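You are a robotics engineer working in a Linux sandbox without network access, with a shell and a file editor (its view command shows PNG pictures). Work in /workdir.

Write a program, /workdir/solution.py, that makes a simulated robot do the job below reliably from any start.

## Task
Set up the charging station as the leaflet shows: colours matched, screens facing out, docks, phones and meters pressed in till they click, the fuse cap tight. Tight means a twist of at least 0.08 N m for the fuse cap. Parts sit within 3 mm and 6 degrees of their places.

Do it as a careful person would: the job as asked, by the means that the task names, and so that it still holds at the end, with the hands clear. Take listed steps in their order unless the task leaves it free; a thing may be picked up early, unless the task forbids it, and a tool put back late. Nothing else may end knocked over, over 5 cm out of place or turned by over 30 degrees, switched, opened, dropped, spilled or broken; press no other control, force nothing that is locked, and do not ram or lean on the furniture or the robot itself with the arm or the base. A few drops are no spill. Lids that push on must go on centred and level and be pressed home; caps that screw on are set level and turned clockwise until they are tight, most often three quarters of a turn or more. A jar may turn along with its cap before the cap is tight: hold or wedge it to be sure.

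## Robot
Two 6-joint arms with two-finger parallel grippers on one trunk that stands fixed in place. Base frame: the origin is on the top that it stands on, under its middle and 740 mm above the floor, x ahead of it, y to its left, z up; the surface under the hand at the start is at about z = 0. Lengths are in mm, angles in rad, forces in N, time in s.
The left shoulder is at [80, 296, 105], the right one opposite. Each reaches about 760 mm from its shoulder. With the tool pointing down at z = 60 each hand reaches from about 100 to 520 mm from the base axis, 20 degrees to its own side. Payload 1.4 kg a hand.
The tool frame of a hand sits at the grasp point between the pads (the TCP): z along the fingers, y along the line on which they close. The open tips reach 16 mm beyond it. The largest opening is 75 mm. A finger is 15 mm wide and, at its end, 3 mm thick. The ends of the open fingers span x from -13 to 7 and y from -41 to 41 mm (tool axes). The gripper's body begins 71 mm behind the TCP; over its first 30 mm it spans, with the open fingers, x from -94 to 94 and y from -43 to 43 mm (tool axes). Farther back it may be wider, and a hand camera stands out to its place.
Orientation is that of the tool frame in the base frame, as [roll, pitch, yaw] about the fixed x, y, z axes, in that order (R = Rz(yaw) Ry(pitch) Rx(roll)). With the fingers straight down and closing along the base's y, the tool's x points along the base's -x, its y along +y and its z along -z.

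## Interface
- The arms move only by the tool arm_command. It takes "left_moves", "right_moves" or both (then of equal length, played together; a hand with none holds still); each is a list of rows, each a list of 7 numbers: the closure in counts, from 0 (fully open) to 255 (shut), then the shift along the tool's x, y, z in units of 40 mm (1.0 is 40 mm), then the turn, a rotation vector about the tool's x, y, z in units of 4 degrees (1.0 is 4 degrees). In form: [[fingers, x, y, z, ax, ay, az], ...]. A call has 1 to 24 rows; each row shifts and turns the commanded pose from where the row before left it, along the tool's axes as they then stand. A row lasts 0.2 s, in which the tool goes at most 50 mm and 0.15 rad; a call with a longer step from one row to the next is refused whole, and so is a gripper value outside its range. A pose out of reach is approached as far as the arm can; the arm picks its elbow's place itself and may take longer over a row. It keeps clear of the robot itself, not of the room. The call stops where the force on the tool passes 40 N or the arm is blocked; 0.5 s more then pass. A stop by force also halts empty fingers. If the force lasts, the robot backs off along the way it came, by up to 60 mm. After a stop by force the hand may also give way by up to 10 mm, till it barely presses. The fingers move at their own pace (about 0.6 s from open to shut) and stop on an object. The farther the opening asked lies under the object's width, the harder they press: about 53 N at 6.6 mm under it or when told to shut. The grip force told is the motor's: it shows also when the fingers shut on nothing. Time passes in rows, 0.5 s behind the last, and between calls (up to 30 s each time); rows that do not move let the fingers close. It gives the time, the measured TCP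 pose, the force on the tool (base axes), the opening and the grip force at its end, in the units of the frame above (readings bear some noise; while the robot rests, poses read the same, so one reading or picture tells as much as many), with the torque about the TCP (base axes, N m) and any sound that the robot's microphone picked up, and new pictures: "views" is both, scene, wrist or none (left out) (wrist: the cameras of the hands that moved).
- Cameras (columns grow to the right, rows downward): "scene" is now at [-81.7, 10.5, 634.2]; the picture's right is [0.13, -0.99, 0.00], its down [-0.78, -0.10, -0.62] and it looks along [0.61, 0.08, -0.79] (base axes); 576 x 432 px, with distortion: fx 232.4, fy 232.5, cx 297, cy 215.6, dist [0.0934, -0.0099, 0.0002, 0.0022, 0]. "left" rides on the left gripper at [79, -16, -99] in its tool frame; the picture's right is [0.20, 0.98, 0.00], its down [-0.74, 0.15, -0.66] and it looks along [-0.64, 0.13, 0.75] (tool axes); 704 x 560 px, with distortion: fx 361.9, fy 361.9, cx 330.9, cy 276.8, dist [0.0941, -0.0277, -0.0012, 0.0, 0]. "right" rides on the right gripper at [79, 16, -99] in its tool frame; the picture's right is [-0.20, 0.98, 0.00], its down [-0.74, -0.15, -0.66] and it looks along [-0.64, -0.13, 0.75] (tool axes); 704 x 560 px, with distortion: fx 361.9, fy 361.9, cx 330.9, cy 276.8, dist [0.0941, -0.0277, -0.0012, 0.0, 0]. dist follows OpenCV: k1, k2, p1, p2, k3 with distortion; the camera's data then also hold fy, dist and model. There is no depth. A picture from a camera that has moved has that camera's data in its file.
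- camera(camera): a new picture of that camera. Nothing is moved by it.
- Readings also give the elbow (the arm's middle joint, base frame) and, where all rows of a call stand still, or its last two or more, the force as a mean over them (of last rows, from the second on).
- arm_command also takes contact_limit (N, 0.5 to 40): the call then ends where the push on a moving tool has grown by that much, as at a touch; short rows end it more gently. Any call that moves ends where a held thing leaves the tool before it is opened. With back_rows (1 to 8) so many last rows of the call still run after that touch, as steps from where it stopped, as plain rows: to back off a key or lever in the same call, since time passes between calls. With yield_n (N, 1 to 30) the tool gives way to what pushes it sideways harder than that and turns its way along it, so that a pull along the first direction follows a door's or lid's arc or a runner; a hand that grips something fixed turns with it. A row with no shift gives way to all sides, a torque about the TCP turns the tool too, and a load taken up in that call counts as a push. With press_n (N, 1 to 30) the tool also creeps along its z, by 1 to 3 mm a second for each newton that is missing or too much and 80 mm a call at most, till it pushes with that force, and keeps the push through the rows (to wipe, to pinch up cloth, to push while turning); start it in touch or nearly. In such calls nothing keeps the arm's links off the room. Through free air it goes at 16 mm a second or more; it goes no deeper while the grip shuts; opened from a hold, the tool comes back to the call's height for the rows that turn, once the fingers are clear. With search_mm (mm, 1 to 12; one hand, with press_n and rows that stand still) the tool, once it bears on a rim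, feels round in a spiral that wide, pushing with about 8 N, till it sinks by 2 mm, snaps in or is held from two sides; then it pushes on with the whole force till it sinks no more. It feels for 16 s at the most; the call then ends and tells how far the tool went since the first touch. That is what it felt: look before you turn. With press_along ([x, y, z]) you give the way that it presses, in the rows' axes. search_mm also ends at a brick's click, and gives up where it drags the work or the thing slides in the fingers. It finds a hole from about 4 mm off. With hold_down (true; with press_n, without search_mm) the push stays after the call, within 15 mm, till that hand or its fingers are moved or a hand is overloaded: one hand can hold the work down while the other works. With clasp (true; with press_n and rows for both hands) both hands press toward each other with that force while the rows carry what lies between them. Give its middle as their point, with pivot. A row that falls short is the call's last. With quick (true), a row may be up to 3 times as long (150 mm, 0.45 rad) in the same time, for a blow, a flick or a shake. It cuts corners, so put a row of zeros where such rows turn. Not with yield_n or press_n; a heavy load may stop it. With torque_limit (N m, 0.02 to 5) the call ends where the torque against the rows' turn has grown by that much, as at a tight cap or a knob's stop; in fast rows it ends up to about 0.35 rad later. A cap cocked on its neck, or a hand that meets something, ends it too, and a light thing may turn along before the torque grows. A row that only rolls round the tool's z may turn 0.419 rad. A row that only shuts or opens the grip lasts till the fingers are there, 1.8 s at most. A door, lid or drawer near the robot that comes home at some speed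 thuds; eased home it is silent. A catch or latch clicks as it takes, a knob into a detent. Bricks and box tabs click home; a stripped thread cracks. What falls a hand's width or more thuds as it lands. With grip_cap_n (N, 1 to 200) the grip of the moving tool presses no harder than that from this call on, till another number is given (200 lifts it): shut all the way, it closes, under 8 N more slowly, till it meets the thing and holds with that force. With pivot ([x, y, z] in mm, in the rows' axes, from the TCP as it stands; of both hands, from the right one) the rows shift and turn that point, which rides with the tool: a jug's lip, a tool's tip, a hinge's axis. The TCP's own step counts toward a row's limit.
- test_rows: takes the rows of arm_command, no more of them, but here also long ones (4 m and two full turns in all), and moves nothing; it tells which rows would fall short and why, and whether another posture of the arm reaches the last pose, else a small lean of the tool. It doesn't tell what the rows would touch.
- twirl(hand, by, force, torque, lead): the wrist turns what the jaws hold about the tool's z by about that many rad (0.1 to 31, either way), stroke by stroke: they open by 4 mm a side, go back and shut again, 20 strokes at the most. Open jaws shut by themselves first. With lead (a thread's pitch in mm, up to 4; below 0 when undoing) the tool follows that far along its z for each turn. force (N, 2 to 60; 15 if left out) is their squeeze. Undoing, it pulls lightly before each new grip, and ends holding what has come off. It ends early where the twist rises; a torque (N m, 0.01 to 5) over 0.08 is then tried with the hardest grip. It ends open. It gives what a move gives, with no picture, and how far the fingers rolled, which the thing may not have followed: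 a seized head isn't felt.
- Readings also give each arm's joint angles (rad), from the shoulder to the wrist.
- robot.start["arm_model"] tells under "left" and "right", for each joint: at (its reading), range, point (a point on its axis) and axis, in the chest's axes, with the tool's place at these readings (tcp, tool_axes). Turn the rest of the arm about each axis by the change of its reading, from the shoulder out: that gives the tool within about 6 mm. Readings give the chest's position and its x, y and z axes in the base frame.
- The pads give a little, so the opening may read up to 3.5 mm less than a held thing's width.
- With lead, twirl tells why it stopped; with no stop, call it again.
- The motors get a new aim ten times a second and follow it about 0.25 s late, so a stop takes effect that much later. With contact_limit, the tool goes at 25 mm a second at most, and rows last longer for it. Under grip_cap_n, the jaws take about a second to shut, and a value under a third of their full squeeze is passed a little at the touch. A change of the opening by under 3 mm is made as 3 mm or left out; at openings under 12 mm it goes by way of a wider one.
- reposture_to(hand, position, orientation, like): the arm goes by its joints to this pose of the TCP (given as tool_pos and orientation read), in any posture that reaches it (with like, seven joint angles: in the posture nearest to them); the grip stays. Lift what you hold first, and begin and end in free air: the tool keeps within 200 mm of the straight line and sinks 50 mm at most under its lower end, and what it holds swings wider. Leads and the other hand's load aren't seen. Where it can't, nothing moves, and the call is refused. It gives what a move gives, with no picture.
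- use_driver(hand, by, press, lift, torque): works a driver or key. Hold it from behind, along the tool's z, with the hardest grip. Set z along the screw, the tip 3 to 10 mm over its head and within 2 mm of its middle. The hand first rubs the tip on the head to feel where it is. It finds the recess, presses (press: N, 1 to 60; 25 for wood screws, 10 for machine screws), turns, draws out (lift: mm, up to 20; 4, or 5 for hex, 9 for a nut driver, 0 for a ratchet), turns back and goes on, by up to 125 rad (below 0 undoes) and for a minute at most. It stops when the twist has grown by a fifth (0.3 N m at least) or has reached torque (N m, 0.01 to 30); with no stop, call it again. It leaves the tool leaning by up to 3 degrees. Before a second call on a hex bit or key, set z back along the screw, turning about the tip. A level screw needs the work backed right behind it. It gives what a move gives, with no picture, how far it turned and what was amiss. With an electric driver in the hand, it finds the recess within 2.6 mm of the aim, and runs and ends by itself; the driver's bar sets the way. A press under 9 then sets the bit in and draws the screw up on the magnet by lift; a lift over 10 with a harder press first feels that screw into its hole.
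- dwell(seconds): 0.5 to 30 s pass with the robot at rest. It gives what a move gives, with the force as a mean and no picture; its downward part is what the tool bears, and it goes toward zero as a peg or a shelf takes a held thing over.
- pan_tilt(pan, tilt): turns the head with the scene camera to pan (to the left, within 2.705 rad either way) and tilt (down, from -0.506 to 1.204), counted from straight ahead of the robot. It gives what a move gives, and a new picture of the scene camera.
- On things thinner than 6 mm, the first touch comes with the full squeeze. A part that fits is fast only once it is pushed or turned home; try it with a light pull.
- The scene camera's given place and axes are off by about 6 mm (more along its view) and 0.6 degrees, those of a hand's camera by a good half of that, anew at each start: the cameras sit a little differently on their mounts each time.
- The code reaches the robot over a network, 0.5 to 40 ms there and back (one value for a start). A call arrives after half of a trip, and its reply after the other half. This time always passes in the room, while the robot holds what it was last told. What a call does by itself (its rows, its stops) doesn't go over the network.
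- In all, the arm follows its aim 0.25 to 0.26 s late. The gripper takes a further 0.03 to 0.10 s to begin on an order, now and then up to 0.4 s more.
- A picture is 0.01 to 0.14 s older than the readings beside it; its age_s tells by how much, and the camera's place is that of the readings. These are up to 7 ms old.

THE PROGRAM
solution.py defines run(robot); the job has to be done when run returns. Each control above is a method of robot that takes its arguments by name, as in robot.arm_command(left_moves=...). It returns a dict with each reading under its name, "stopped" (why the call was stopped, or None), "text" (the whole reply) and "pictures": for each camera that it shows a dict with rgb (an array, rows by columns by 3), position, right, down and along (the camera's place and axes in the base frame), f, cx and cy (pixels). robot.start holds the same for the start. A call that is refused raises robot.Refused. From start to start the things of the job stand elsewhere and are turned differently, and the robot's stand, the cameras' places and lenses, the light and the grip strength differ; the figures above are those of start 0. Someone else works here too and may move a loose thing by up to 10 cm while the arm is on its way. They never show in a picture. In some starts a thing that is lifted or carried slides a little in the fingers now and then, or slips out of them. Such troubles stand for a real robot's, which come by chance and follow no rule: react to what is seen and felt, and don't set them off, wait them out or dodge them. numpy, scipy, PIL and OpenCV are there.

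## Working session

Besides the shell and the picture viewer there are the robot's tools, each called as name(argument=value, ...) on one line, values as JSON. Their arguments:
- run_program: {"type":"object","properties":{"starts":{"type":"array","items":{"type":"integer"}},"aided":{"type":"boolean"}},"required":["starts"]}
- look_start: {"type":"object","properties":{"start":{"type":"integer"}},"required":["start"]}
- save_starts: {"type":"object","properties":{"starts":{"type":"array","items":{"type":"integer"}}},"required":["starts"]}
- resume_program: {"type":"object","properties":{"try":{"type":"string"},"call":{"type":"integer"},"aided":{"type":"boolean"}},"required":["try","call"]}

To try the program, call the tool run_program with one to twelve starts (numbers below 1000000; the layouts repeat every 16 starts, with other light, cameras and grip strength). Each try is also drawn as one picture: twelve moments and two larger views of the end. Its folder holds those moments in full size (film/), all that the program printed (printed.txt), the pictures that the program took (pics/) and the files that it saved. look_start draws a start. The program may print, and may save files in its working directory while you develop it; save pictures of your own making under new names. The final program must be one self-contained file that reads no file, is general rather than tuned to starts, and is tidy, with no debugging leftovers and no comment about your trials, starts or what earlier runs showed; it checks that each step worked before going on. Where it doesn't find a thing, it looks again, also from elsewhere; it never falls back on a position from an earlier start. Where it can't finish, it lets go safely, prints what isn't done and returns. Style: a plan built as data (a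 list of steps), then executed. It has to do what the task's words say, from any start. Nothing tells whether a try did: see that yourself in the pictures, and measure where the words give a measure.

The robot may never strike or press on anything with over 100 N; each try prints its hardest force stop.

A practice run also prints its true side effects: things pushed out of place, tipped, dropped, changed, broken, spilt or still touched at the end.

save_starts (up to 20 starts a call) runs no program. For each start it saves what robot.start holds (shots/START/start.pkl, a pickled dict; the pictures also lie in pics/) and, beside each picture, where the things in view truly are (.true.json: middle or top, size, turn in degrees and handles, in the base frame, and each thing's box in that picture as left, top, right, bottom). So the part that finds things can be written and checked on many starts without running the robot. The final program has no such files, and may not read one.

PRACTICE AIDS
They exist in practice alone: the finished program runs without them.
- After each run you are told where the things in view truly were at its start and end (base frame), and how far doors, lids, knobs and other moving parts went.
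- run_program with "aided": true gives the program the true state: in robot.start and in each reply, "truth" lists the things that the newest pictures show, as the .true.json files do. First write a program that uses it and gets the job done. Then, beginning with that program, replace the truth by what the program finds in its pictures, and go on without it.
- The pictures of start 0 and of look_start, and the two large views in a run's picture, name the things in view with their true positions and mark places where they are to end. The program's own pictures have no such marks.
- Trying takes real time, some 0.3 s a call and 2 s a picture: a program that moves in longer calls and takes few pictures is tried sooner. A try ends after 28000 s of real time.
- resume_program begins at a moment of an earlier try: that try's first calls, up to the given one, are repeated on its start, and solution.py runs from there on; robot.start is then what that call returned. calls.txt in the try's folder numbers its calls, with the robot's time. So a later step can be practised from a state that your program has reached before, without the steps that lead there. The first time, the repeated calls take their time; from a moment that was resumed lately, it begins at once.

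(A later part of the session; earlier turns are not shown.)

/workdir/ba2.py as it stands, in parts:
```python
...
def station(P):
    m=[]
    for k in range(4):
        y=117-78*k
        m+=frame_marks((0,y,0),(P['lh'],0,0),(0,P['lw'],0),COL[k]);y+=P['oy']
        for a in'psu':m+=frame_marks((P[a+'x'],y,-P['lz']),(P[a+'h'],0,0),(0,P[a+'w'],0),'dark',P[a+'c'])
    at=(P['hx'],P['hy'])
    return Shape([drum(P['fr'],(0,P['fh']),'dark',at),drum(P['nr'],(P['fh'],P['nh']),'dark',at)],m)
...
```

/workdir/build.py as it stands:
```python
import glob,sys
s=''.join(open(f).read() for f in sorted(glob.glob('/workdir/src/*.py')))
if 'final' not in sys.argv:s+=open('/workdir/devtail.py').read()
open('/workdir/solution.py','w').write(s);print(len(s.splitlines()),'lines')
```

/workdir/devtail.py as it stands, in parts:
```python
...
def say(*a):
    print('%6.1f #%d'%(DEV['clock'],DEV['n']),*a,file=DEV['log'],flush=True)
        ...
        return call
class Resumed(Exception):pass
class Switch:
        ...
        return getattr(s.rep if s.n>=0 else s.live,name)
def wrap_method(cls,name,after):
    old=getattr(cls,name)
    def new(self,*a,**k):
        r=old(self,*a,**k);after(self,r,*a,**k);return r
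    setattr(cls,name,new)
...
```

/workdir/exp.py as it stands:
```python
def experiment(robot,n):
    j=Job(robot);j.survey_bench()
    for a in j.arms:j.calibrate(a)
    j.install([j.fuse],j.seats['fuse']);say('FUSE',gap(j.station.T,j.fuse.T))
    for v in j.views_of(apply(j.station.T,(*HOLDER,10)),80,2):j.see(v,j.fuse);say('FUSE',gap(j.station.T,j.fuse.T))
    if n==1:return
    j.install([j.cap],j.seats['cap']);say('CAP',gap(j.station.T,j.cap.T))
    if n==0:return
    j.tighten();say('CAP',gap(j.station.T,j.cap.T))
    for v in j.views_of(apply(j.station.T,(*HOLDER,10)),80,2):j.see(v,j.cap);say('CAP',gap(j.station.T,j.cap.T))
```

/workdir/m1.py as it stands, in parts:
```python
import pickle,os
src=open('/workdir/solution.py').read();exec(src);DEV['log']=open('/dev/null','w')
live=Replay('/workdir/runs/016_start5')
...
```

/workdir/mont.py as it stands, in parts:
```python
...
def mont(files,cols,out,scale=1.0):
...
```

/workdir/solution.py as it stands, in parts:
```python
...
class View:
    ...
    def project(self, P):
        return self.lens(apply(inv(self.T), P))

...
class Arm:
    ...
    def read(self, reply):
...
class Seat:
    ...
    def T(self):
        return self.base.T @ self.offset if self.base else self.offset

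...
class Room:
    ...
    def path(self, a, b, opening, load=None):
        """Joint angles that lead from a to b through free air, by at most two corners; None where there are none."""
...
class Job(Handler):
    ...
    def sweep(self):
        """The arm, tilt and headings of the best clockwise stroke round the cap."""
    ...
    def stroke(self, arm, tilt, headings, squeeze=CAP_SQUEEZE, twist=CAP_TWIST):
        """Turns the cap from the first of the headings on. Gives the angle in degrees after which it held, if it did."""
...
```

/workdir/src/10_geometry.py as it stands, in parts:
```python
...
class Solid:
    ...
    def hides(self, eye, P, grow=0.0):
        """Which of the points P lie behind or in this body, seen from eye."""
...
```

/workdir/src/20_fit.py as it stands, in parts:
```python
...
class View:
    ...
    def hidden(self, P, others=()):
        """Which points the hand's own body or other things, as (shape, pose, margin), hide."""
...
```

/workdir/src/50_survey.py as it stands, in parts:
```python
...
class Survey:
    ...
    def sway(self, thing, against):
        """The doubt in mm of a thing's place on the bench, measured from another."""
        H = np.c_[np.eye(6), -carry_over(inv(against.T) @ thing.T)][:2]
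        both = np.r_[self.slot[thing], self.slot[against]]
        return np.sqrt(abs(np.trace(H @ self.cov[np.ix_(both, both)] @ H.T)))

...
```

run_program(starts=[0,1,2,7], aided=true)

```text
start 0: the program ran to its end; ended at 108 s after 67 calls; force stops 0; side effects: none; picture: runs/017_start0/film.png
truly, at the start (base frame, mm): back rest middle [362.0, -293.0, 51.0], turned -93.0 degrees; back rest middle [406.0, -296.0, 51.0], turned -93.0 degrees; back rest middle [450.0, -298.0, 51.0], turned -93.0 degrees; back rest middle [493.0, -300.0, 51.0], turned -93.0 degrees; red dock middle [384.0, -199.0, 15.0], turned -26.0 degrees; red phone middle [417.0, 358.0, 70.0], turned -116.0 degrees; plug-in meter middle [265.0, 40.0, 41.0], turned -94.0 degrees; yellow dock middle [280.0, 263.0, 15.0], turned 63.0 degrees; yellow phone middle [511.0, 312.0, 70.0], turned -116.0 degrees; plug-in meter middle [261.0, -8.0, 41.0], turned -94.0 degrees; green dock middle [298.0, 149.0, 15.0], turned -87.0 degrees; green phone middle [371.0, 381.0, 70.0], turned -116.0 degrees; plug-in meter middle [258.0, -56.0, 41.0], turned -94.0 degrees; blue dock middle [200.0, 181.0, 14.0], turned 139.0 degrees; blue phone middle [464.0, 335.0, 70.0], turned -116.0 degrees; plug-in meter middle [254.0, -104.0, 41.0], turned -94.0 degrees
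truly, at the end (base frame, mm): back rest middle [362.0, -293.0, 51.0], turned -93.0 degrees; back rest middle [406.0, -296.0, 51.0], turned -93.0 degrees; back rest middle [450.0, -298.0, 51.0], turned -93.0 degrees; back rest middle [493.0, -300.0, 51.0], turned -93.0 degrees; red dock middle [384.0, -199.0, 15.0], turned -26.0 degrees; red phone middle [417.0, 358.0, 70.0], turned -116.0 degrees; plug-in meter middle [264.0, 39.0, 41.0], turned -94.0 degrees; yellow dock middle [280.0, 263.0, 15.0], turned 63.0 degrees; yellow phone middle [511.0, 312.0, 70.0], turned -116.0 degrees; plug-in meter middle [261.0, -8.0, 41.0], turned -94.0 degrees; green dock middle [298.0, 149.0, 15.0], turned -87.0 degrees; green phone middle [371.0, 381.0, 70.0], turned -116.0 degrees; plug-in meter middle [258.0, -56.0, 41.0], turned -94.0 degrees; blue dock middle [200.0, 181.0, 14.0], turned 139.0 degrees; blue phone middle [464.0, 335.0, 70.0], turned -116.0 degrees; plug-in meter middle [254.0, -104.0, 41.0], turned -94.0 degrees
clock 108 calls 67 cpu 12

start 1: the program ran to its end; ended at 71 s after 38 calls; force stops 0; side effects: none; picture: runs/017_start1/film.png
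truly, at the start (base frame, mm): back rest middle [374.0, -277.0, 51.0], turned -103.0 degrees; back rest middle [417.0, -286.0, 51.0], turned -103.0 degrees; back rest middle [460.0, -296.0, 51.0], turned -103.0 degrees; back rest middle [503.0, -306.0, 51.0], turned -103.0 degrees; red dock middle [316.0, 146.0, 15.0], turned -64.0 degrees; red phone middle [418.0, 257.0, 70.0], turned -93.0 degrees; plug-in meter middle [290.0, -149.0, 41.0], turned -86.0 degrees; yellow dock middle [382.0, 362.0, 15.0], turned -93.0 degrees; yellow phone middle [522.0, 252.0, 70.0], turned -93.0 degrees; plug-in meter middle [293.0, -197.0, 41.0], turned -86.0 degrees; green dock middle [128.0, 36.0, 13.0], turned -55.0 degrees; green phone middle [366.0, 260.0, 70.0], turned -93.0 degrees; plug-in meter middle [296.0, -245.0, 41.0], turned -86.0 degrees; blue dock middle [210.0, 80.0, 15.0], turned -118.0 degrees; blue phone middle [470.0, 255.0, 70.0], turned -93.0 degrees; plug-in meter middle [299.0, -293.0, 41.0], turned -86.0 degrees
truly, at the end (base frame, mm): back rest middle [374.0, -277.0, 51.0], turned -103.0 degrees; back rest middle [417.0, -286.0, 51.0], turned -103.0 degrees; back rest middle [460.0, -296.0, 51.0], turned -103.0 degrees; back rest middle [503.0, -306.0, 51.0], turned -103.0 degrees; fuse middle [440.0, -188.0, 40.0], turned -29.0 degrees; red dock middle [316.0, 146.0, 15.0], turned -64.0 degrees; red phone middle [418.0, 257.0, 70.0], turned -93.0 degrees; plug-in meter middle [290.0, -149.0, 41.0], turned -87.0 degrees; yellow dock middle [382.0, 362.0, 15.0], turned -93.0 degrees; yellow phone middle [522.0, 252.0, 70.0], turned -93.0 degrees; plug-in meter middle [293.0, -197.0, 41.0], turned -87.0 degrees; green dock middle [128.0, 36.0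, 13.0], turned -55.0 degrees; green phone middle [366.0, 260.0, 70.0], turned -93.0 degrees; plug-in meter middle [296.0, -245.0, 41.0], turned -87.0 degrees; blue dock middle [210.0, 80.0, 15.0], turned -118.0 degrees; blue phone middle [470.0, 255.0, 70.0], turned -93.0 degrees
clock 71 calls 38 cpu 9

start 2: the program ran to its end; ended at 377 s after 185 calls; force stops 0; side effects: none; picture: runs/017_start2/film.png
truly, at the start (base frame, mm): back rest middle [341.0, -222.0, 51.0], turned -105.0 degrees; back rest middle [384.0, -233.0, 51.0], turned -105.0 degrees; back rest middle [426.0, -244.0, 51.0], turned -105.0 degrees; back rest middle [469.0, -255.0, 51.0], turned -105.0 degrees; fuse middle [211.0, -220.0, 24.0], turned -77.0 degrees; red dock middle [275.0, -136.0, 15.0], turned -139.0 degrees; red phone middle [432.0, 392.0, 70.0], turned -78.0 degrees; plug-in meter middle [167.0, -33.0, 41.0], turned -77.0 degrees; yellow dock middle [317.0, 302.0, 15.0], turned -75.0 degrees; yellow phone middle [533.0, 414.0, 70.0], turned -78.0 degrees; plug-in meter middle [178.0, -80.0, 41.0], turned -77.0 degrees; green dock middle [159.0, 158.0, 15.0], turned -7.0 degrees; green phone middle [381.0, 381.0, 70.0], turned -78.0 degrees; plug-in meter middle [189.0, -126.0, 41.0], turned -77.0 degrees; blue dock middle [99.0, 143.0, 13.0], turned 158.0 degrees; blue phone middle [482.0, 403.0, 70.0], turned -78.0 degrees
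truly, at the end (base frame, mm): back rest middle [341.0, -222.0, 51.0], turned -105.0 degrees; back rest middle [384.0, -233.0, 51.0], turned -105.0 degrees; back rest middle [426.0, -244.0, 51.0], turned -105.0 degrees; back rest middle [469.0, -255.0, 51.0], turned -105.0 degrees; red dock middle [275.0, -136.0, 15.0], turned -139.0 degrees; red phone middle [432.0, 392.0, 70.0], turned -78.0 degrees; plug-in meter middle [167.0, -33.0, 41.0], turned -77.0 degrees; yellow dock middle [317.0, 302.0, 15.0], turned -75.0 degrees; yellow phone middle [533.0, 414.0, 70.0], turned -78.0 degrees; plug-in meter middle [178.0, -80.0, 41.0], turned -77.0 degrees; green dock middle [159.0, 158.0, 15.0], turned -7.0 degrees; green phone middle [381.0, 381.0, 70.0], turned -78.0 degrees; plug-in meter middle [189.0, -126.0, 41.0], turned -77.0 degrees; blue dock middle [99.0, 143.0, 13.0], turned 158.0 degrees; blue phone middle [482.0, 403.0, 70.0], turned -78.0 degrees; plug-in meter middle [200.0, -173.0, 41.0], turned -77.0 degrees
898, in run
    exec(open('/workdir/exp.py').read(),globals());experiment(robot,int(os.getcwd().split('start')[-1]))
                                                   ~~~~~~~~~~^^^^^^^^^^^^^^^^^^^^^^^^^^^^^^^^^^^^^^^^^^^
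  File "<string>", line 9, in experiment
  File "solution.py", line 1815, in tighten
    raise Trouble("the cap did not get tight")
<run_path>.Trouble: the cap did not get tight

clock 377 calls 185 cpu 20

start 7: the program ran to its end; ended at 396 s after 190 calls; force stops 0; side effects: none; picture: runs/017_start7/film.png
truly, at the start (base frame, mm): back rest middle [374.0, -179.0, 51.0], turned -60.0 degrees; back rest middle [413.0, -158.0, 51.0], turned -60.0 degrees; back rest middle [451.0, -136.0, 51.0], turned -60.0 degrees; back rest middle [489.0, -114.0, 51.0], turned -60.0 degrees; red dock middle [345.0, 387.0, 15.0], turned -166.0 degrees; red phone middle [415.0, 499.0, 70.0], turned -86.0 degrees; plug-in meter middle [223.0, 112.0, 41.0], turned -77.0 degrees; yellow dock middle [269.0, 304.0, 15.0], turned -172.0 degrees; yellow phone middle [518.0, 507.0, 70.0], turned -86.0 degrees; plug-in meter middle [234.0, 66.0, 41.0], turned -77.0 degrees; green dock middle [300.0, 191.0, 15.0], turned 137.0 degrees; green phone middle [363.0, 495.0, 70.0], turned -86.0 degrees; plug-in meter middle [245.0, 19.0, 41.0], turned -77.0 degrees; blue dock middle [327.0, 74.0, 15.0], turned 93.0 degrees; blue phone middle [466.0, 503.0, 70.0], turned -86.0 degrees; plug-in meter middle [257.0, -28.0, 41.0], turned -77.0 degrees
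truly, at the end (base frame, mm): back rest middle [374.0, -179.0, 51.0], turned -60.0 degrees; back rest middle [413.0, -158.0, 51.0], turned -60.0 degrees; back rest middle [451.0, -136.0, 51.0], turned -60.0 degrees; back rest middle [489.0, -114.0, 51.0], turned -60.0 degrees; red dock middle [345.0, 387.0, 15.0], turned -166.0 degrees; red phone middle [415.0, 499.0, 70.0], turned -86.0 degrees; plug-in meter middle [223.0, 111.0, 41.0], turned -77.0 degrees; yellow phone middle [518.0, 507.0, 70.0], turned -86.0 degrees; plug-in meter middle [234.0, 65.0, 41.0], turned -77.0 degrees; green dock middle [300.0, 191.0, 15.0], turned 137.0 degrees; green phone middle [363.0, 495.0, 70.0], turned -86.0 degrees; plug-in meter middle [246.0, 18.0, 41.0], turned -77.0 degrees; blue dock middle [327.0, 74.0, 15.0], turned 93.0 degrees; blue phone middle [466.0, 503.0, 70.0], turned -86.0 degrees; plug-in meter middle [257.0, -28.0, 41.0], turned -77.0 degrees; fuse cap middle [440.0, 12.0, 50.0], turned -170.0 degrees
898, in run
    exec(open('/workdir/exp.py').read(),globals());experiment(robot,int(os.getcwd().split('start')[-1]))
                                                   ~~~~~~~~~~^^^^^^^^^^^^^^^^^^^^^^^^^^^^^^^^^^^^^^^^^^^
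  File "<string>", line 9, in experiment
  File "solution.py", line 1815, in tighten
    raise Trouble("the cap did not get tight")
<run_path>.Trouble: the cap did not get tight

clock 396 calls 190 cpu 15
```

```bash
cd /workdir; sed -n '/ROUTE fuse \[/,$p' runs/017_start7/log.txt | grep -v -e sight | cut -c1-170 | head -125; grep -h -e FUSE -e CAP -e STROKE -e SWEEP runs/017_start[012]/log.txt | cut -c1-200
```

```text
  30.7 #13 ROUTE fuse [267.47 -75.49   7.68] 14 [('right', 't24 z30 w6', array([441.27,  11.71]))]
  35.1 #15     move r 1.0 err [ 0.09 -0.88  0.24] dq [ 1. -7.  7. -5.  7.  6.] lag [  5. -13.   7.  -9.   6.   5.] 
  35.1 #15    fit station ok 104 0.98 [ 0.77 -0.76 -1.78 -0.32 -0.13  0.11]
  35.1 #15    fit meter rack ok 132 0.81 [ 3.45  0.4  -3.64 -0.2   0.58  0.22]
  35.1 #15    fit meter ok 118 0.79 [ 0.43  0.3   1.65 -1.01 -0.89 -1.54]
  35.1 #15    fit meter ok 172 0.88 [ 0.12  0.79  1.24 -0.28 -0.67 -0.43]
  35.1 #15    fit meter ok 210 0.93 [-0.01  0.49  0.95 -0.46 -0.52  0.22]
  35.1 #15    fit meter ok 256 0.97 [ 0.12  0.48  0.68 -0.15 -0.68  1.07]
  35.1 #15    fit fuse ok 29 0.97 [ 0.21  0.14 -0.    0.26 -0.28  0.14]
  36.7 #16     move r 0.3 err [-0.19  0.14 -3.03] dq [-0.  9.  3. -6. -3. -4.] lag [ -5.  12.  10.  -8. -10.  -7.] 
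  36.7 #16    fit station NO 8 1.00 [-0.18  0.09 -0.05  0.    0.02  0.01]
  36.7 #16    fit fuse ok 32 0.84 [-1.15 -0.54 -1.89 -0.88 -0.25  0.47]
  37.8 #17     move r 0.2 err [ 0.45 -1.02  0.07] dq [-3. -0. -0.  2. -1. -3.] lag [  9. -19.  13. -16.  14.  14.] 
  38.7 #18     fingers 0 4.6 57.0
  40.4 #19     move r 0.15 err [-0.61 -0.74  0.19] dq [-0. -2.  1.  3.  0. -0.] lag [  1. -18. -15.  10.   1.   1.] 
  40.4 #19    held True 30 0.90 [ 2.    0.75  1.81  0.57 -1.56 -0.01] sd [0.92 0.36 0.8  0.88 1.56 1.42]
  40.4 #19    fit station ok 69 0.96 [ 0.02  0.02  0.07 -0.09 -0.09  0.08]
  44.3 #21     move r 0.7 err [-1.05 -0.26 -1.51] dq [ 1. -4. 12. -7. -0. -0.] lag [ -7.  25. -26.  20. -12. -11.] 
  44.3 #21    held True 29 0.76 [ 0.24  0.1  -0.04  0.08 -0.32  0.05] sd [0.92 0.36 0.81 0.88 1.59 1.44]
  44.3 #21    fit station ok 725 0.92 [-1.53  4.09 -5.78 -0.86  0.32  0.08]
  44.3 #21   miss [-0.88 -4.76 30.81  0.66 -0.78  0.1 ] depth 13.5 F [-3.4 -2.2 -1.2]
  46.3 #23     move r 0.2 err [-0.44 -1.61 -1.06] dq [-1. -4. 11. -4.  2.  1.] lag [  7.  25. -25.  17.  11.  10.] 
  47.5 #24     move r 0.1 err [-1.36 -1.03 -2.74] dq [-1. -2. 13. -5. -3.  1.] lag [  7.   5.   0.  -8. -10.  -0.] 
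  47.5 #24    held False 30 0.67 [-1.49 -0.47  0.84  0.19  1.27 -0.32] sd [2.1  0.82 1.84 2.09 4.29 2.7 ]
  47.5 #24    fit station ok 728 0.93 [-0.79  0.57 -0.78 -0.11 -0.12  0.24]
  47.5 #24   miss [-1.78 -1.06 17.55  0.07  0.46 -0.24] depth 13.5 F [2.5 0.8 0.7]
  49.9 #26     lower [ 0.02 -0.52 -1.54] F [-1.6 -0.7  0.5]
  49.9 #26    held False 9 0.44 [ 0.6   0.29 -0.88  0.29 -0.41  0.03] sd [4.63 1.89 4.   3.54 6.8  2.83]
  49.9 #26    fit station ok 719 0.92 [-0.13 -1.11 -1.29 -0.24  0.11 -0.04]
  49.9 #26   miss [ 0.36  0.79 12.23  0.06  0.49 -0.14] depth 13.5 F [-1.6 -0.7  0.5]
  53.4 #27     press [ 0.  0. -2.] [  1.99  -1.35 -11.27] F [ 0.9 -0.3 -0.9] 
  53.4 #27    held False 0 0.00 [0. 0. 0. 0. 0. 0.] sd [4.99 3.09 4.01 4.39 7.03 2.88]
  53.4 #27    fit station ok 630 0.93 [ 1.03 -1.16 -0.51 -0.2  -0.15 -0.06]
  53.4 #27   miss [ 1.21  0.14  0.38 -0.27  0.87 -0.18] depth 13.5 F [ 0.9 -0.3 -0.9]
  55.1 #28     move r 0.1 err [ 0.61  0.98 -4.  ] dq [-0.  9. -0. -6. -2. -0.] lag [ -1. -30.  13.  -8.   1. -11.] 
  56.3 #29     press [-0. -0. -4.] [ 0.12  0.47 -5.19] F [2.1 2.1 6.5] 
  57.4 #30     press [-0. -0. -0.] [ 0.46  0.8  -4.78] F [-1.8  1.2 -1. ] 
  57.4 #30    held False 0 0.00 [0. 0. 0. 0. 0. 0.] sd [4.99 3.09 4.01 4.39 7.03 2.88]
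  57.4 #30    fit station ok 600 0.93 [ 0.13 -0.1  -1.84 -0.18  0.09 -0.18]
  57.4 #30   miss [ 1.22  0.09 -3.67  0.03  0.03  0.19] depth 13.5 F [-1.8  1.2 -1. ]
  58.5 #31     fingers 16.6 16.8 0.1
  59.9 #32     move r 0.25 err [-1.1  -0.48 -3.82] dq [  1.  -2.  17. -11.   0.   0.] lag [ -1.  22. -31.  24.  -0.   0.] 
  59.9 #32    fit station ok 721 0.92 [ 0.05  0.39  0.47  0.   -0.03  0.  ]
  59.9 #32 FUSE [  31.01 -181.01  -14.     -0.      0.      0.26]
  63.4 #34     move r 1.0 err [-0.79 -1.71 -4.4 ] dq [-1.  4.  9. -1.  0.  0.] lag [  7. -24.   4.  14.  13.  11.] 
  63.4 #34    fit station ok 577 1.00 [-0.6   0.43  0.41 -0.1  -0.04  0.1 ]
  63.4 #34 FUSE [  31.01 -181.01  -14.     -0.      0.      0.26]
  67.1 #36     move r 1.0 err [ 0.04  0.73 -4.03] dq [ 1. 11. -3.  1. -2. -1.] lag [ -6. -31.  16. -15. -11. -10.] 
  67.1 #36    fit station ok 571 0.86 [-0.64 -0.08 -0.89 -0.08 -0.03  0.11]
  67.1 #36 FUSE [  31.01 -181.01  -14.     -0.      0.      0.26]
  72.0 #38     move r 1.0 err [-1.89  0.77  1.92] dq [-12. -12.  -0.  -0. -10.  10.] lag [ 6. -9. 13. 13. -3.  1.] 
  76.1 #40     move l 1.0 err [-1.13  0.49 -2.2 ] dq [2. 5. 3. 1. 1. 2.] lag [  4.  16.  10. -15.  12.   9.] 
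  76.1 #40    fit station ok 555 0.90 [-2.18 -2.95 -0.75 -0.35  0.06 -0.04]
  76.1 #40    fit fuse cap ok 56 0.98 [ 6.33  1.38 -0.85  0.11  0.02 -0.01]
  76.1 #40 ROUTE fuse cap [333.88 135.75   0.57] -0 [('left', 't20 z17 w22', array([446.49,  19.14]))]
  80.3 #42     move l 1.0 err [-1.56 -0.07 -3.13] dq [ 1.  7.  3. -0. -3.  1.] lag [ -7.  13.  10. -13. -10. -12.] 
  80.3 #42    fit station ok 481 0.97 [-1.68 -0.16 -1.04 -0.17  0.35 -0.05]
  80.3 #42    fit fuse cap ok 80 0.89 [-0.94 -1.35  0.3  -0.1   0.05  0.73]
  81.8 #43     move l 0.3 err [-2.33 -0.14 -1.4 ] dq [ 0.  2.  2.  4. -7. -0.] lag [ -1.  18.  11. -18.  -6.  11.] 
  81.8 #43    fit station ok 208 0.95 [ 0.93 -0.76  1.28 -0.3  -0.38  0.01]
  81.8 #43    fit fuse cap ok 89 0.88 [-0.35 -0.61  0.62 -0.28 -0.35  0.08]
  83.1 #44     move l 0.2 err [-0.47  1.42 -1.6 ] dq [-1.  4.  1.  2.  4. -1.] lag [ -2.  16.  13. -16.   9.  12.] 
  84.0 #45     move l 0.2 err [-0.31 -1.17  0.61] dq [-1. -2.  1. -1. -8. -1.] lag [  1. -18.   0. -12.  -5.   1.] 
  85.0 #46     fingers 0 20.0 57.1
  86.1 #47     move l 0.15 err [-1.08  0.69 -0.07] dq [-0. -7.  8. -3.  0. -0.] lag [  1. -14. -21.  17.  -2.  -0.] 
  86.1 #47    held False 66 0.44 [-4.34  2.12  5.25 -3.27 -6.39 -1.01] sd [0.33 0.19 0.31 1.41 1.63 1.8 ]
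  86.1 #47    fit station ok 309 0.95 [-0.33  0.1   0.36 -0.04  0.16 -0.03]
  87.9 #48     move l 0.3 err [-0.71  0.46 -1.55] dq [-0.  2.  3. -1. -0.  0.] lag [  2. -23. -17.  15.   1.   2.] 
  91.6 #50     move l 0.7 err [-0.18  2.17 -0.45] dq [-2. -8. 15. -7.  2. -6.] lag [  8.  28. -28.  21.  11.  17.] 
  91.6 #50    held True 54 1.00 [ 0.02  0.26 -0.06 -0.46 -0.31  0.03] sd [0.26 0.13 0.15 0.7  0.83 1.16]
  91.6 #50    fit station ok 608 1.00 [-0.86  0.11 -2.96 -0.02  0.61 -0.03]
  91.6 #50   miss [ 0.67  1.83 33.44 -0.71 -0.82 -0.08] depth 14 F [-3.2  3.5 -1.4]
  93.6 #52     move l 0.2 err [-1.16 -0.19 -0.47] dq [-0.  4. -6.  8. -4.  3.] lag [ 1. 17. -8.  5. -9.  8.] 
  95.0 #53     move l 0.1 err [ 0.39  0.63 -0.08] dq [ -0.   9. -16.  14.   4.   3.] lag [ -0. -31.  30. -27.   9. -15.] 
  95.0 #53    held True 54 1.00 [ 0.24 -0.13 -0.29 -0.23  0.08  0.07] sd [0.27 0.13 0.15 0.69 0.84 1.16]
  95.0 #53    fit station ok 607 0.98 [-0.14  0.29 -0.27 -0.17  0.14  0.11]
  95.0 #53   miss [ 0.18  0.05 20.35  0.21 -0.01  0.22] depth 14 F [ 3.4 -3.2  0.9]
  96.5 #54     lower [-0.69  0.75 -5.88] F [-3.   2.  -2.1]
  96.5 #54    held False 52 0.63 [-0.25  0.09  0.05  0.45  2.8   0.95] sd [0.35 0.17 0.18 0.88 1.65 1.97]
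  96.5 #54    fit station ok 595 0.99 [-0.32  0.03 -0.58 -0.1   0.16  0.04]
  96.5 #54   miss [-0.12  0.94  8.41  1.53  0.48  0.2 ] depth 14 F [-3.   2.  -2.1]
  98.6 #55     move l 0.1 err [-1.24  1.25  2.55] dq [  0.   5. -20.  25.   2.  -1.] lag [  1. -26.  34. -39. -15. -10.] 
  99.7 #56     press [-0. -0. -4.] [-1.45  1.51  0.91] F [ 1.3 -1.2  8.5] 
 100.9 #57     press [-0. -0. -8.] [-1.96  1.67  0.03] F [ 1.  -2.5 14.1] 
 102.0 #58     press [ -0.  -0. -12.] [-2.42  1.74 -0.92] F [ 0.9  0.4 18.3] 
 103.1 #59     press [-0. -0. -0.] [-1.33  1.23  1.54] F [ 0.1 -0.4 -0.3] 
 103.1 #59    held False 76 0.47 [-5.16  1.32  3.53 -4.47 -6.39 -0.12] sd [0.53 0.15 0.25 1.36 3.29 2.14]
 103.1 #59    fit station ok 584 0.98 [-1.07  0.32 -1.29 -0.01  0.31  0.15]
 103.1 #59   miss [-0.29  1.22  2.76 -0.18 -0.17 -0.15] depth 14 F [ 0.1 -0.4 -0.3]
 104.2 #60     fingers 32.0 31.9 0.0
 105.8 #61     move l 0.25 err [-0.71  0.57  0.13] dq [ 0. -5.  7. -2.  0. -0.] lag [ -1.  25. -21.  16.  -1.  -0.] 
 105.8 #61    fit station ok 587 1.00 [ 0.07 -0.16 -0.2  -0.12 -0.05  0.05]
 105.8 #61    fit fuse cap ok 80 0.74 [-0.29  0.75  1.09 -4.14 -2.53 -0.63]
 105.8 #61 CAP [  30.86 -180.73    6.37   -0.02   -0.01    0.52]
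 105.8 #61 SWEEP left 16 [ 30  20  10   0 -10 -20 -30 -40 -50 -60 -70 -80 -90]
 109.0 #63     move l 1.0 err [-0.14 -0.29  0.72] dq [  1. -16.  27. -19.   2.  -2.] lag [ -7.  36. -40.  27.  11.  13.] 
 109.0 #63    fit station ok 781 0.93 [ 1.23 -0.61 -0.52 -0.08 -0.11 -0.14]
 109.0 #63    fit fuse cap ok 80 0.65 [-0.42  1.03  1.2  -5.27 -4.19 -0.22]
 110.8 #64     move l 0.3 err [-1.06  0.56 -5.78] dq [ -0.   4.  15. -10.  -2.  -5.] lag [ -1. -25.  -1.  -4.   3.  -6.] 
 111.7 #66    fit station ok 562 0.89 [-0.88 -0.71 -0.11  0.06  0.1   0.04]
 111.7 #66    fit fuse cap ok 97 0.72 [-0.67  0.79  1.41 -2.34 -2.86  1.55]
 112.8 #67     move l 0.2 err [-1.51  1.22 -2.92] dq [-0.  5.  1.  5. -0. -1.] lag [ -1. -26. -15.   8.  -0.  12.] 
 113.7 #68     move l 0.2 err [ 0.12 -0.05 -2.77] dq [-0.  5.  1. -3. -1. -0.] lag [  0. -26. -15. -11.   1.  -1.] 
 115.7 #69     fingers 0 20.9 10.3
 126.3 #71     move l 0.4 err [ 0.21 -0.16 -0.71] dq [ 1.  2. -0. -1.  2. -2.] lag [ -6.  19. -13.  14. -14.  -9.] 
 126.3 #71 STROKE 120.12886917031506 None [0.04, -0.08, 0.07] [-4.2  2.9 -0.2] 20.9 -0.878651140986193
 128.0 #73     fingers 40 39.7 0.0
 134.5 #75     move l 0.8 err [-0.44  1.01  0.62] dq [-1. -3.  2.  2.  0.  0.] lag [  7.  23. -16.  11.  13.  11.] 
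 135.3 #77    fit station ok 584 0.95 [ 1.15  0.14  0.05 -0.15 -0.08 -0.06]
 135.3 #77    fit fuse cap ok 94 0.70 [ 0.57 -1.13  0.69  2.95  1.1  -0.48]
 136.4 #78     move l 0.2 err [-0.    0.74  1.37] dq [-1. -1. -3.  5.  1. -1.] lag [  0.   0.  17. -18.  -0. -10.] 
 137.4 #79     move l 0.2 err [0.08 0.84 0.23] dq [-1. -1.  1.  1.  1. -1.] lag [  0.   0.  12. -14.  -0.  -1.] 
 139.3 #80     fingers 0 21.2 12.9
 151.2 #82     move l 0.4 err [-0.58 -0.45  0.67] dq [-1.  2. -6.  5. -5.  4.] lag [ -5.  19.  -7.   8.  -8. -15.] 
 151.2 #82 STROKE 119.79758426584272 None [0.06, 0.06, 0.1] [-4.   2.6  0. ] 21.2 -1.4010057311679134
 152.9 #84     fingers 40 40.3 0.1
 159.2 #86     move l 0.8 err [0.57 1.31 0.62] dq [-1.  1. -4.  4.  5. -4.] lag [ 7. 20. -9.  9.  8. 15.] 
 160.0 #88    fit station ok 609 0.94 [ 0.15  0.01  0.04  0.01  0.06 -0.15]
 160.0 #88    fit fuse cap ok 92 0.75 [ 0.84 -0.71 -0.5   2.64  1.18  0.56]
 161.1 #89     move l 0.2 err [-0.93  0.19 -2.1 ] dq [-2.  2.  4. -1. -8. -2.] lag [  8. -24.  10. -13.  -5.  13.] 
 162.0 #90     move l 0.2 err [ 0.77  0.59 -1.89] dq [-2.  2.  3. -4.  0. -0.] lag [  8. -24. -18.   4.  13.  11.] 
 163.9 #91     fingers 0 21.5 12.0
 174.9 #93     move l 0.4 err [-0.71 -2.09  1.69] dq [ -0.  -4.   0.  -3. -12.   4.] lag [ -6.  24. -14.  16.  -1. -15.] 
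 174.9 #93 STROKE 120.0340835580265 None [0.06, 0.04, 0.06] [-3.9  0.8  0.4] 21.5 -1.3390061749999518
 176.6 #95     fingers 40 40.3 0.1
  70.1 #40 FUSE [  31.01 -181.01  -14.     -0.     -0.      0.52]
  73.7 #42 FUSE [  31.01 -181.01  -14.     -0.     -0.      0.52]
  77.4 #44 FUSE [  31.01 -181.01  -14.     -0.     -0.      0.52]
 108.2 #67 CAP [  30.75 -181.44    6.89    0.03   -0.02    0.26]
  63.1 #34 FUSE [  31.01 -181.    -14.     -0.      0.      1.05]
  66.9 #36 FUSE [  31.01 -181.    -14.     -0.      0.      1.05]
  70.6 #38 FUSE [  31.01 -181.    -14.     -0.      0.      1.05]
  67.5 #34 FUSE [  31.01 -181.    -14.     -0.     -0.     -0.  ]
  71.3 #36 FUSE [  31.01 -181.    -14.      0.      0.      0.  ]
  75.0 #38 FUSE [  31.01 -181.    -14.      0.      0.      0.  ]
 110.4 #62 CAP [  30.46 -181.17    5.46    0.02   -0.02    1.05]
 110.4 #62 SWEEP right 8 [ 60  50  40  30  20  10   0 -10 -20 -30 -40 -50 -60]
 131.2 #71 STROKE 120.00516342435189 None [-0.02, -0.02, 0.06] [2. 2. 1.] 21.6 -0.5860794775257716
 154.0 #81 STROKE 119.723690198037 None [0.06, -0.09, 0.02] [1.3 2.7 0.7] 20.8 -0.47013697243428965
 176.7 #91 STROKE 119.47406310381851 None [0.08, -0.05, 0.06] [2.6 2.4 1.2] 21.3 -0.613118432255277
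 200.8 #102 STROKE 120.07453453706691 None [0.07, -0.07, 0.04] [1.9 2.5 2.4] 21.6 -1.1715757580961963
 226.1 #112 STROKE 120.435828477619 None [0.04, -0.02, 0.06] [2.2 2.3 0.3] 20.8 -0.6899884820039688
 250.0 #123 STROKE 119.68303314292308 None [0.02, -0.03, 0.06] [1.6 3.9 1. ] 21.3 -0.8179328226359246
 273.7 #134 STROKE 119.67367045011149 None [0.04, -0.01, 0.03] [1.5 2.  0.8] 21.6 -0.9156237727394796
 298.9 #145 STROKE 120.47933210699682 None [-0.02, -0.09, 0.06] [0.8 2.  0.3] 20.8 -0.734106364276812
 322.9 #155 STROKE 119.54612505113789 None [-0.04, -0.06, 0.13] [ 1.7  2.2 -0.2] 20.8 -0.6811913808727184
 342.5 #164 STROKE 57.80151711137085 stopped in row 24 (right hand): the torque grew by the amount asked; the commanded pose is now the measured one [-0.05, 0.02, -0.06] [-0.1  0.  -0.4] 20.8 -0.72106
 359.7 #173 STROKE 57.64405197139696 stopped in row 24 (right hand): the torque grew by the amount asked; the commanded pose is now the measured one [-0.02, 0.03, -0.06] [-0.4  0.2  0. ] 20.8 -0.91650
 372.9 #182 STROKE 24.772993906423324 stopped in row 11 (right hand): the torque grew by the amount asked; the commanded pose is now the measured one [0.0, 0.02, -0.05] [1.1 0.3 0.1] 21.1 -0.777744703
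```

```bash
cd /workdir && grep -h STROKE runs/017_start7/log.txt | cut -c1-150; ls runs/017_start7/dbg | tr '\n' ' '; ls runs/017_start7/pics | head -5; cat mont.py; python - <<'E'
import cv2,numpy as np,glob
fs=sorted(glob.glob('runs/017_start7/pics/*left.png'));print([f.split('/')[-1][:3] for f in fs])
E
```

```text
 126.3 #71 STROKE 120.12886917031506 None [0.04, -0.08, 0.07] [-4.2  2.9 -0.2] 20.9 -0.878651140986193
 151.2 #82 STROKE 119.79758426584272 None [0.06, 0.06, 0.1] [-4.   2.6  0. ] 21.2 -1.4010057311679134
 174.9 #93 STROKE 120.0340835580265 None [0.06, 0.04, 0.06] [-3.9  0.8  0.4] 21.5 -1.3390061749999518
 202.2 #104 STROKE 120.15862133926154 None [0.05, 0.04, 0.04] [-4.8  2.4 -0.1] 20.6 -0.6202906336536671
 226.1 #114 STROKE 119.79916688974555 None [-0.03, 0.0, 0.07] [-5.5  3.7 -0.4] 21.2 -1.3919181845736261
 252.8 #125 STROKE 120.01338683863325 None [0.01, -0.06, 0.06] [-4.   2.7 -0.6] 21.5 -1.3220904417420059
 276.4 #136 STROKE 119.60245574401698 None [-0.05, -0.14, 0.06] [-4.6  3.1 -0.1] 20.6 -1.6775651975562482
 300.4 #146 STROKE 120.08222733376468 None [0.0, -0.08, 0.04] [-4.6  2.2 -0.8] 21.2 -0.691940542591226
 326.5 #157 STROKE 119.43471181389013 None [0.0, -0.1, 0.1] [-4.4  3.1 -0.2] 21.5 -0.9840674657583861
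 343.5 #166 STROKE 20.53562013650407 stopped in row 10 (left hand): the torque grew by the amount asked; the commanded pose is now the measured one [0
 363.5 #175 STROKE 119.53484663942591 None [0.02, -0.06, 0.09] [-4.1  2.9 -1. ] 21.2 -1.1871293099742104
 388.5 #186 STROKE 119.39669288198502 None [0.01, -0.02, 0.15] [-3.5  2.   0.7] 21.2 -1.3233171950363953
0003.jpg 0005.jpg 0007.jpg 0011.jpg 0013.jpg 0015.jpg 0016.jpg 0019.jpg 0021.jpg 0024.jpg 0026.jpg 0027.jpg 0030.jpg 0032.jpg 0034.jpg 0036.jpg 0040.jpg 0042.jpg 0043.jpg 0047.jpg 0050.jpg 0053.jpg 0054.jpg 0059.jpg 0061.jpg 0063.jpg 0066.jpg 0077.jpg 0088.jpg 0099.jpg 0110.jpg 0120.jpg 0131.jpg 0142.jpg 0152.jpg 0163.jpg 0171.jpg 0181.jpg 000_left.json
000_left.png
000_right.json
000_right.png
000_scene.json
import sys,cv2,numpy as np
def mont(files,cols,out,scale=1.0):
    ims=[cv2.imread(f) if isinstance(f,str) else f for f in files]
    ims=[cv2.resize(i,None,fx=scale,fy=scale,interpolation=cv2.INTER_AREA if scale<1 else cv2.INTER_CUBIC) for i in ims]
    h=max(i.shape[0] for i in ims);w=max(i.shape[1] for i in ims)
    rows=(len(ims)+cols-1)//cols
    M=np.zeros((rows*h,cols*w,3),np.uint8)
    for k,i in enumerate(ims):
        M[k//cols*h:k//cols*h+i.shape[0],k%cols*w:k%cols*w+i.shape[1]]=i
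    cv2.imwrite(out,M)
if __name__=='__main__':
    mont(sys.argv[4:],int(sys.argv[2]),sys.argv[1],float(sys.argv[3]))
['000', '001', '007', '009', '052', '055', '056', '061', '065', '069', '070', '076', '078', '081', '082', '085', '096', '099', '110', '112', '123', '125', '136', '138', '148', '150', '160', '163', '173', '175', '184', '186', '197', '199', '205', '208', '217', '219', '229']
```

```bash
cd /workdir && python - <<'E'
import cv2,numpy as np
from mont import mont
ims=[]
for n in (34,42,47,50,54,59,61,63,66,77,88,181):
    i=cv2.imread('runs/017_start7/dbg/%04d.jpg'%n);ims.append(i[100:360,210:470])
mont(ims,4,'v/a.png',1.6)
E
```

```text
(no output)
```

View /workdir/v/a.png

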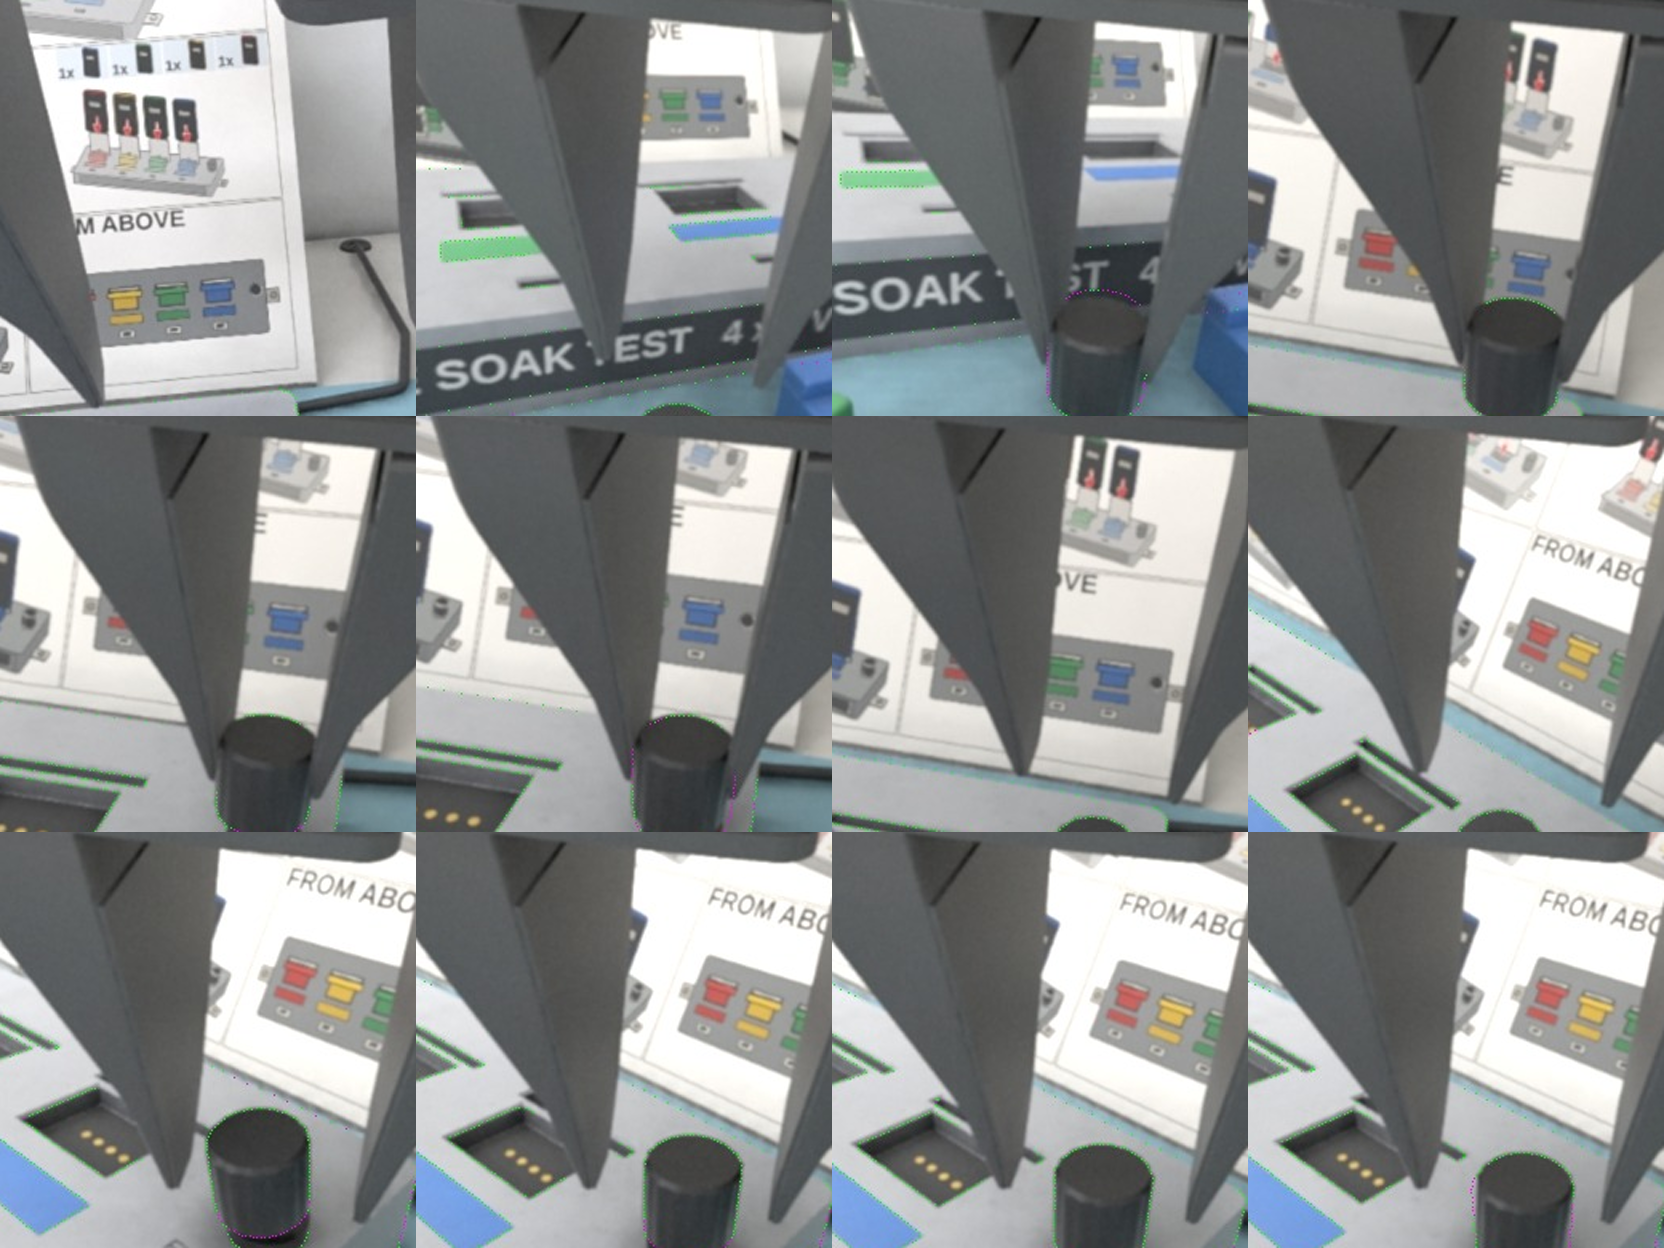

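```bash
cd /workdir && cat > rp.py <<'E'
"""offline replay of a run with its own source; returns the namespace and all (view, thing, fit)"""
import pickle,os,sys
def replay(d,exp=None,upto=10**9,keep=lambda t:True):
    g={};src=open(d+'/solution.py').read();exec(src,g);g['DEV']['log']=open('/dev/null','w');g['DEV']['img']=False
    out=[];B=g['Bench'];old=B.accept
    def acc(b,v,t,f):
        g['JOB']=b
        if keep(t):out.append((g['DEV']['n'],v,t,f,b.station.T.copy() if b.station.T is not None else None,t.seat))
        if g['DEV']['n']>upto:raise EOFError
        return old(b,v,t,f)
    B.accept=acc
    r=g['Tap'](g['Replay'](d))
    e=exp or (d+'/exp.py' if os.path.exists(d+'/exp.py') else None)
    try:
        if e:exec(open(e).read(),g);g['experiment'](r,int(d.split('start')[-1]))
        else:g['_run'](r)
    except (EOFError,g['Trouble']):pass
    return g,out
E
python - <<'E'
import os
os.chdir('/workdir')
def sub(f,a,b,n=1):
    s=open(f).read();assert a in s,(f,a);open(f,'w').write(s.replace(a,b,n))
sub('devtail.py',"            exec(open('/workdir/exp.py').read(),globals());","            open('exp.py','w').write(open('/workdir/exp.py').read());exec(open('/workdir/exp.py').read(),globals());")
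from rp import *
import numpy as np,cv2
from mont import mont
ims=[]
for n in (1,0):
    g,out=replay('runs/017_start%d'%n,'exp.py',45,lambda t:t.kind=='fuse')
    for k,v,t,f,S,seat in out:
        u=v.project(g['apply'](f.T,(0,0,20))).astype(int);print(k,f.count,f.edges.__dict__.get('total'),f.support,u)
        ims.append(g['show'](v,[f],crop=(max(u[0]-45,0),max(u[1]-50,0),u[0]+45,u[1]+50),scale=2.4))
mont(ims,6,'v/a.png')
E
```

```text
15 21 45 0.9047619047619048 [332 168]
16 33 63 0.8787878787878788 [333 228]
34 0 48 0.0 [326 157]
36 0 42 0.0 [329 142]
38 0 42 0.0 [331 148]
15 27 54 1.0 [323 180]
16 30 64 0.4666666666666667 [328 224]
40 0 48 0.0 [317 159]
42 0 41 0.0 [325 142]
44 0 42 0.0 [331 144]
```

View /workdir/v/a.png

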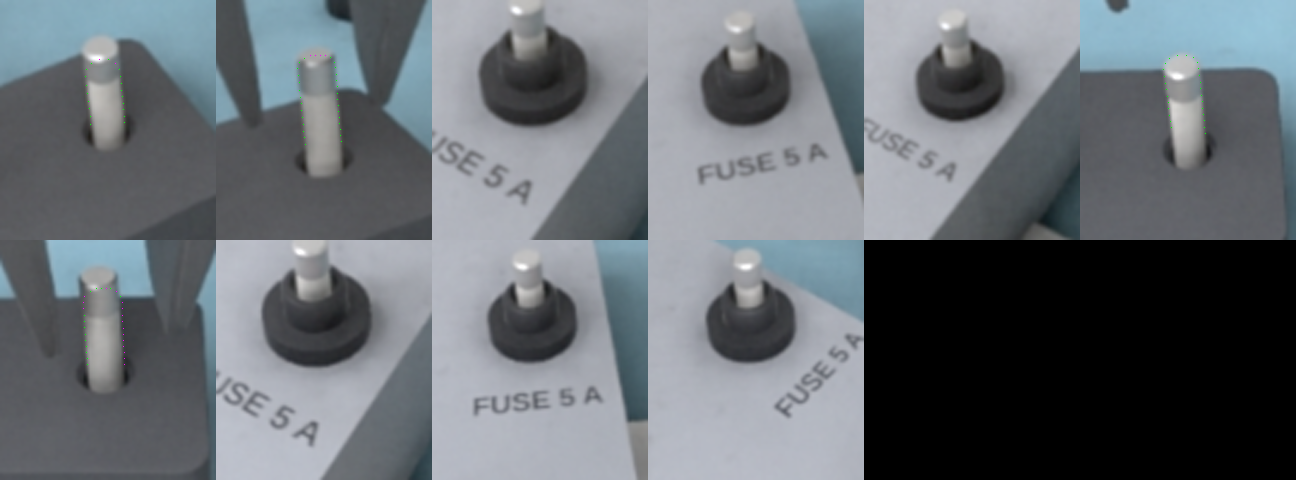

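```bash
cd /workdir && python - <<'E'
from rp import *
import numpy as np,cv2
g,out=replay('runs/017_start1','exp.py',45,lambda t:t.kind=='fuse')
k,v,t,f,S,seat=out[3]
P=g['apply'](f.T,[(0,0,31.)])
for o in f.others:
    v.blinds=[]
    if v.hidden(P,[o])[0]:print(o[1][:3,3],o[2],len(o[0].solids),[s.hides(g['apply'](g['inv'](o[1]),v.T[:3,3]),g['apply'](g['inv'](o[1]),P),o[2]) for s in o[0].solids])
j=g['JOB'];print(j.survey.sway(j.station,j.fuse),j.survey.sway(j.fuse,j.station))
E
```

```text
[411.05  -3.43  36.5 ] 1.8170685628769472 3 [array([False]), array([ True]), array([ True])]
0.6341371267951906 0.42426406871192934
```

```bash
cd /workdir && cp exp.py runs/017_start7/ && cp exp.py runs/017_start2/ && python - <<'E'
def sub(f,a,b,n=1):
    s=open(f).read();assert a in s,(f,a);open(f,'w').write(s.replace(a,b,n))
sub('devtail.py',"def wrap_method(",'''def resume(d,n,live):
    """the Job of an earlier run after n calls, with today's classes"""
    d='/workdir/runs/'+d;old={};exec(open(d+'/solution.py').read().split('# ---- dev only')[0],old);old['say']=lambda *a:None
    B=old['Bench'];i0=B.__init__;jobs=[]
    def init(s,r):jobs.append(s);i0(s,r)
    B.__init__=init;old['print']=lambda *a:None
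    try:
        if os.path.exists(d+'/exp.py'):exec(open(d+'/exp.py').read(),old);old['experiment'](Switch(d,n,live),int(d.split('start')[-1]))
        else:old['run'](Switch(d,n,live))
    except (Resumed,old['Trouble']):pass
    j=jobs[0];j.__class__=Job;j.survey.__class__=Survey;j.robot=live
    for a in j.arms:a.__class__=Arm;a.chain.__class__=Chain;a.robot=live;a.read(live.start)
    for t in j.things:
        t.__class__=Thing
        if t.seat:t.seat.__class__=Seat
    for s in j.seats.values():s.__class__=Seat
    say('RESUMED');return j
def wrap_method(''')
sub('devtail.py','class Resumed(Exception)','class Resumed(BaseException)')
E
cat > exp.py <<'E'
def experiment(robot,n):
    j=resume('017_start7',190,robot)
    arm,tilt,headings=j.sweep()
    for sq,tw in ((20,.12),(25,.15),(30,.15),(30,.25),(40,.35),(50,.5),(200,.8),(200,1.3)):
        say('TRY',sq,tw);j.stroke(arm,tilt,headings[:7],sq,tw)
E
python build.py; tail -3 runs/017_start7/calls.txt | cut -c1-150
```

```text
1919 lines
188 390.2 s arm_command
189 395.5 s arm_command
190 396.4 s arm_command
```

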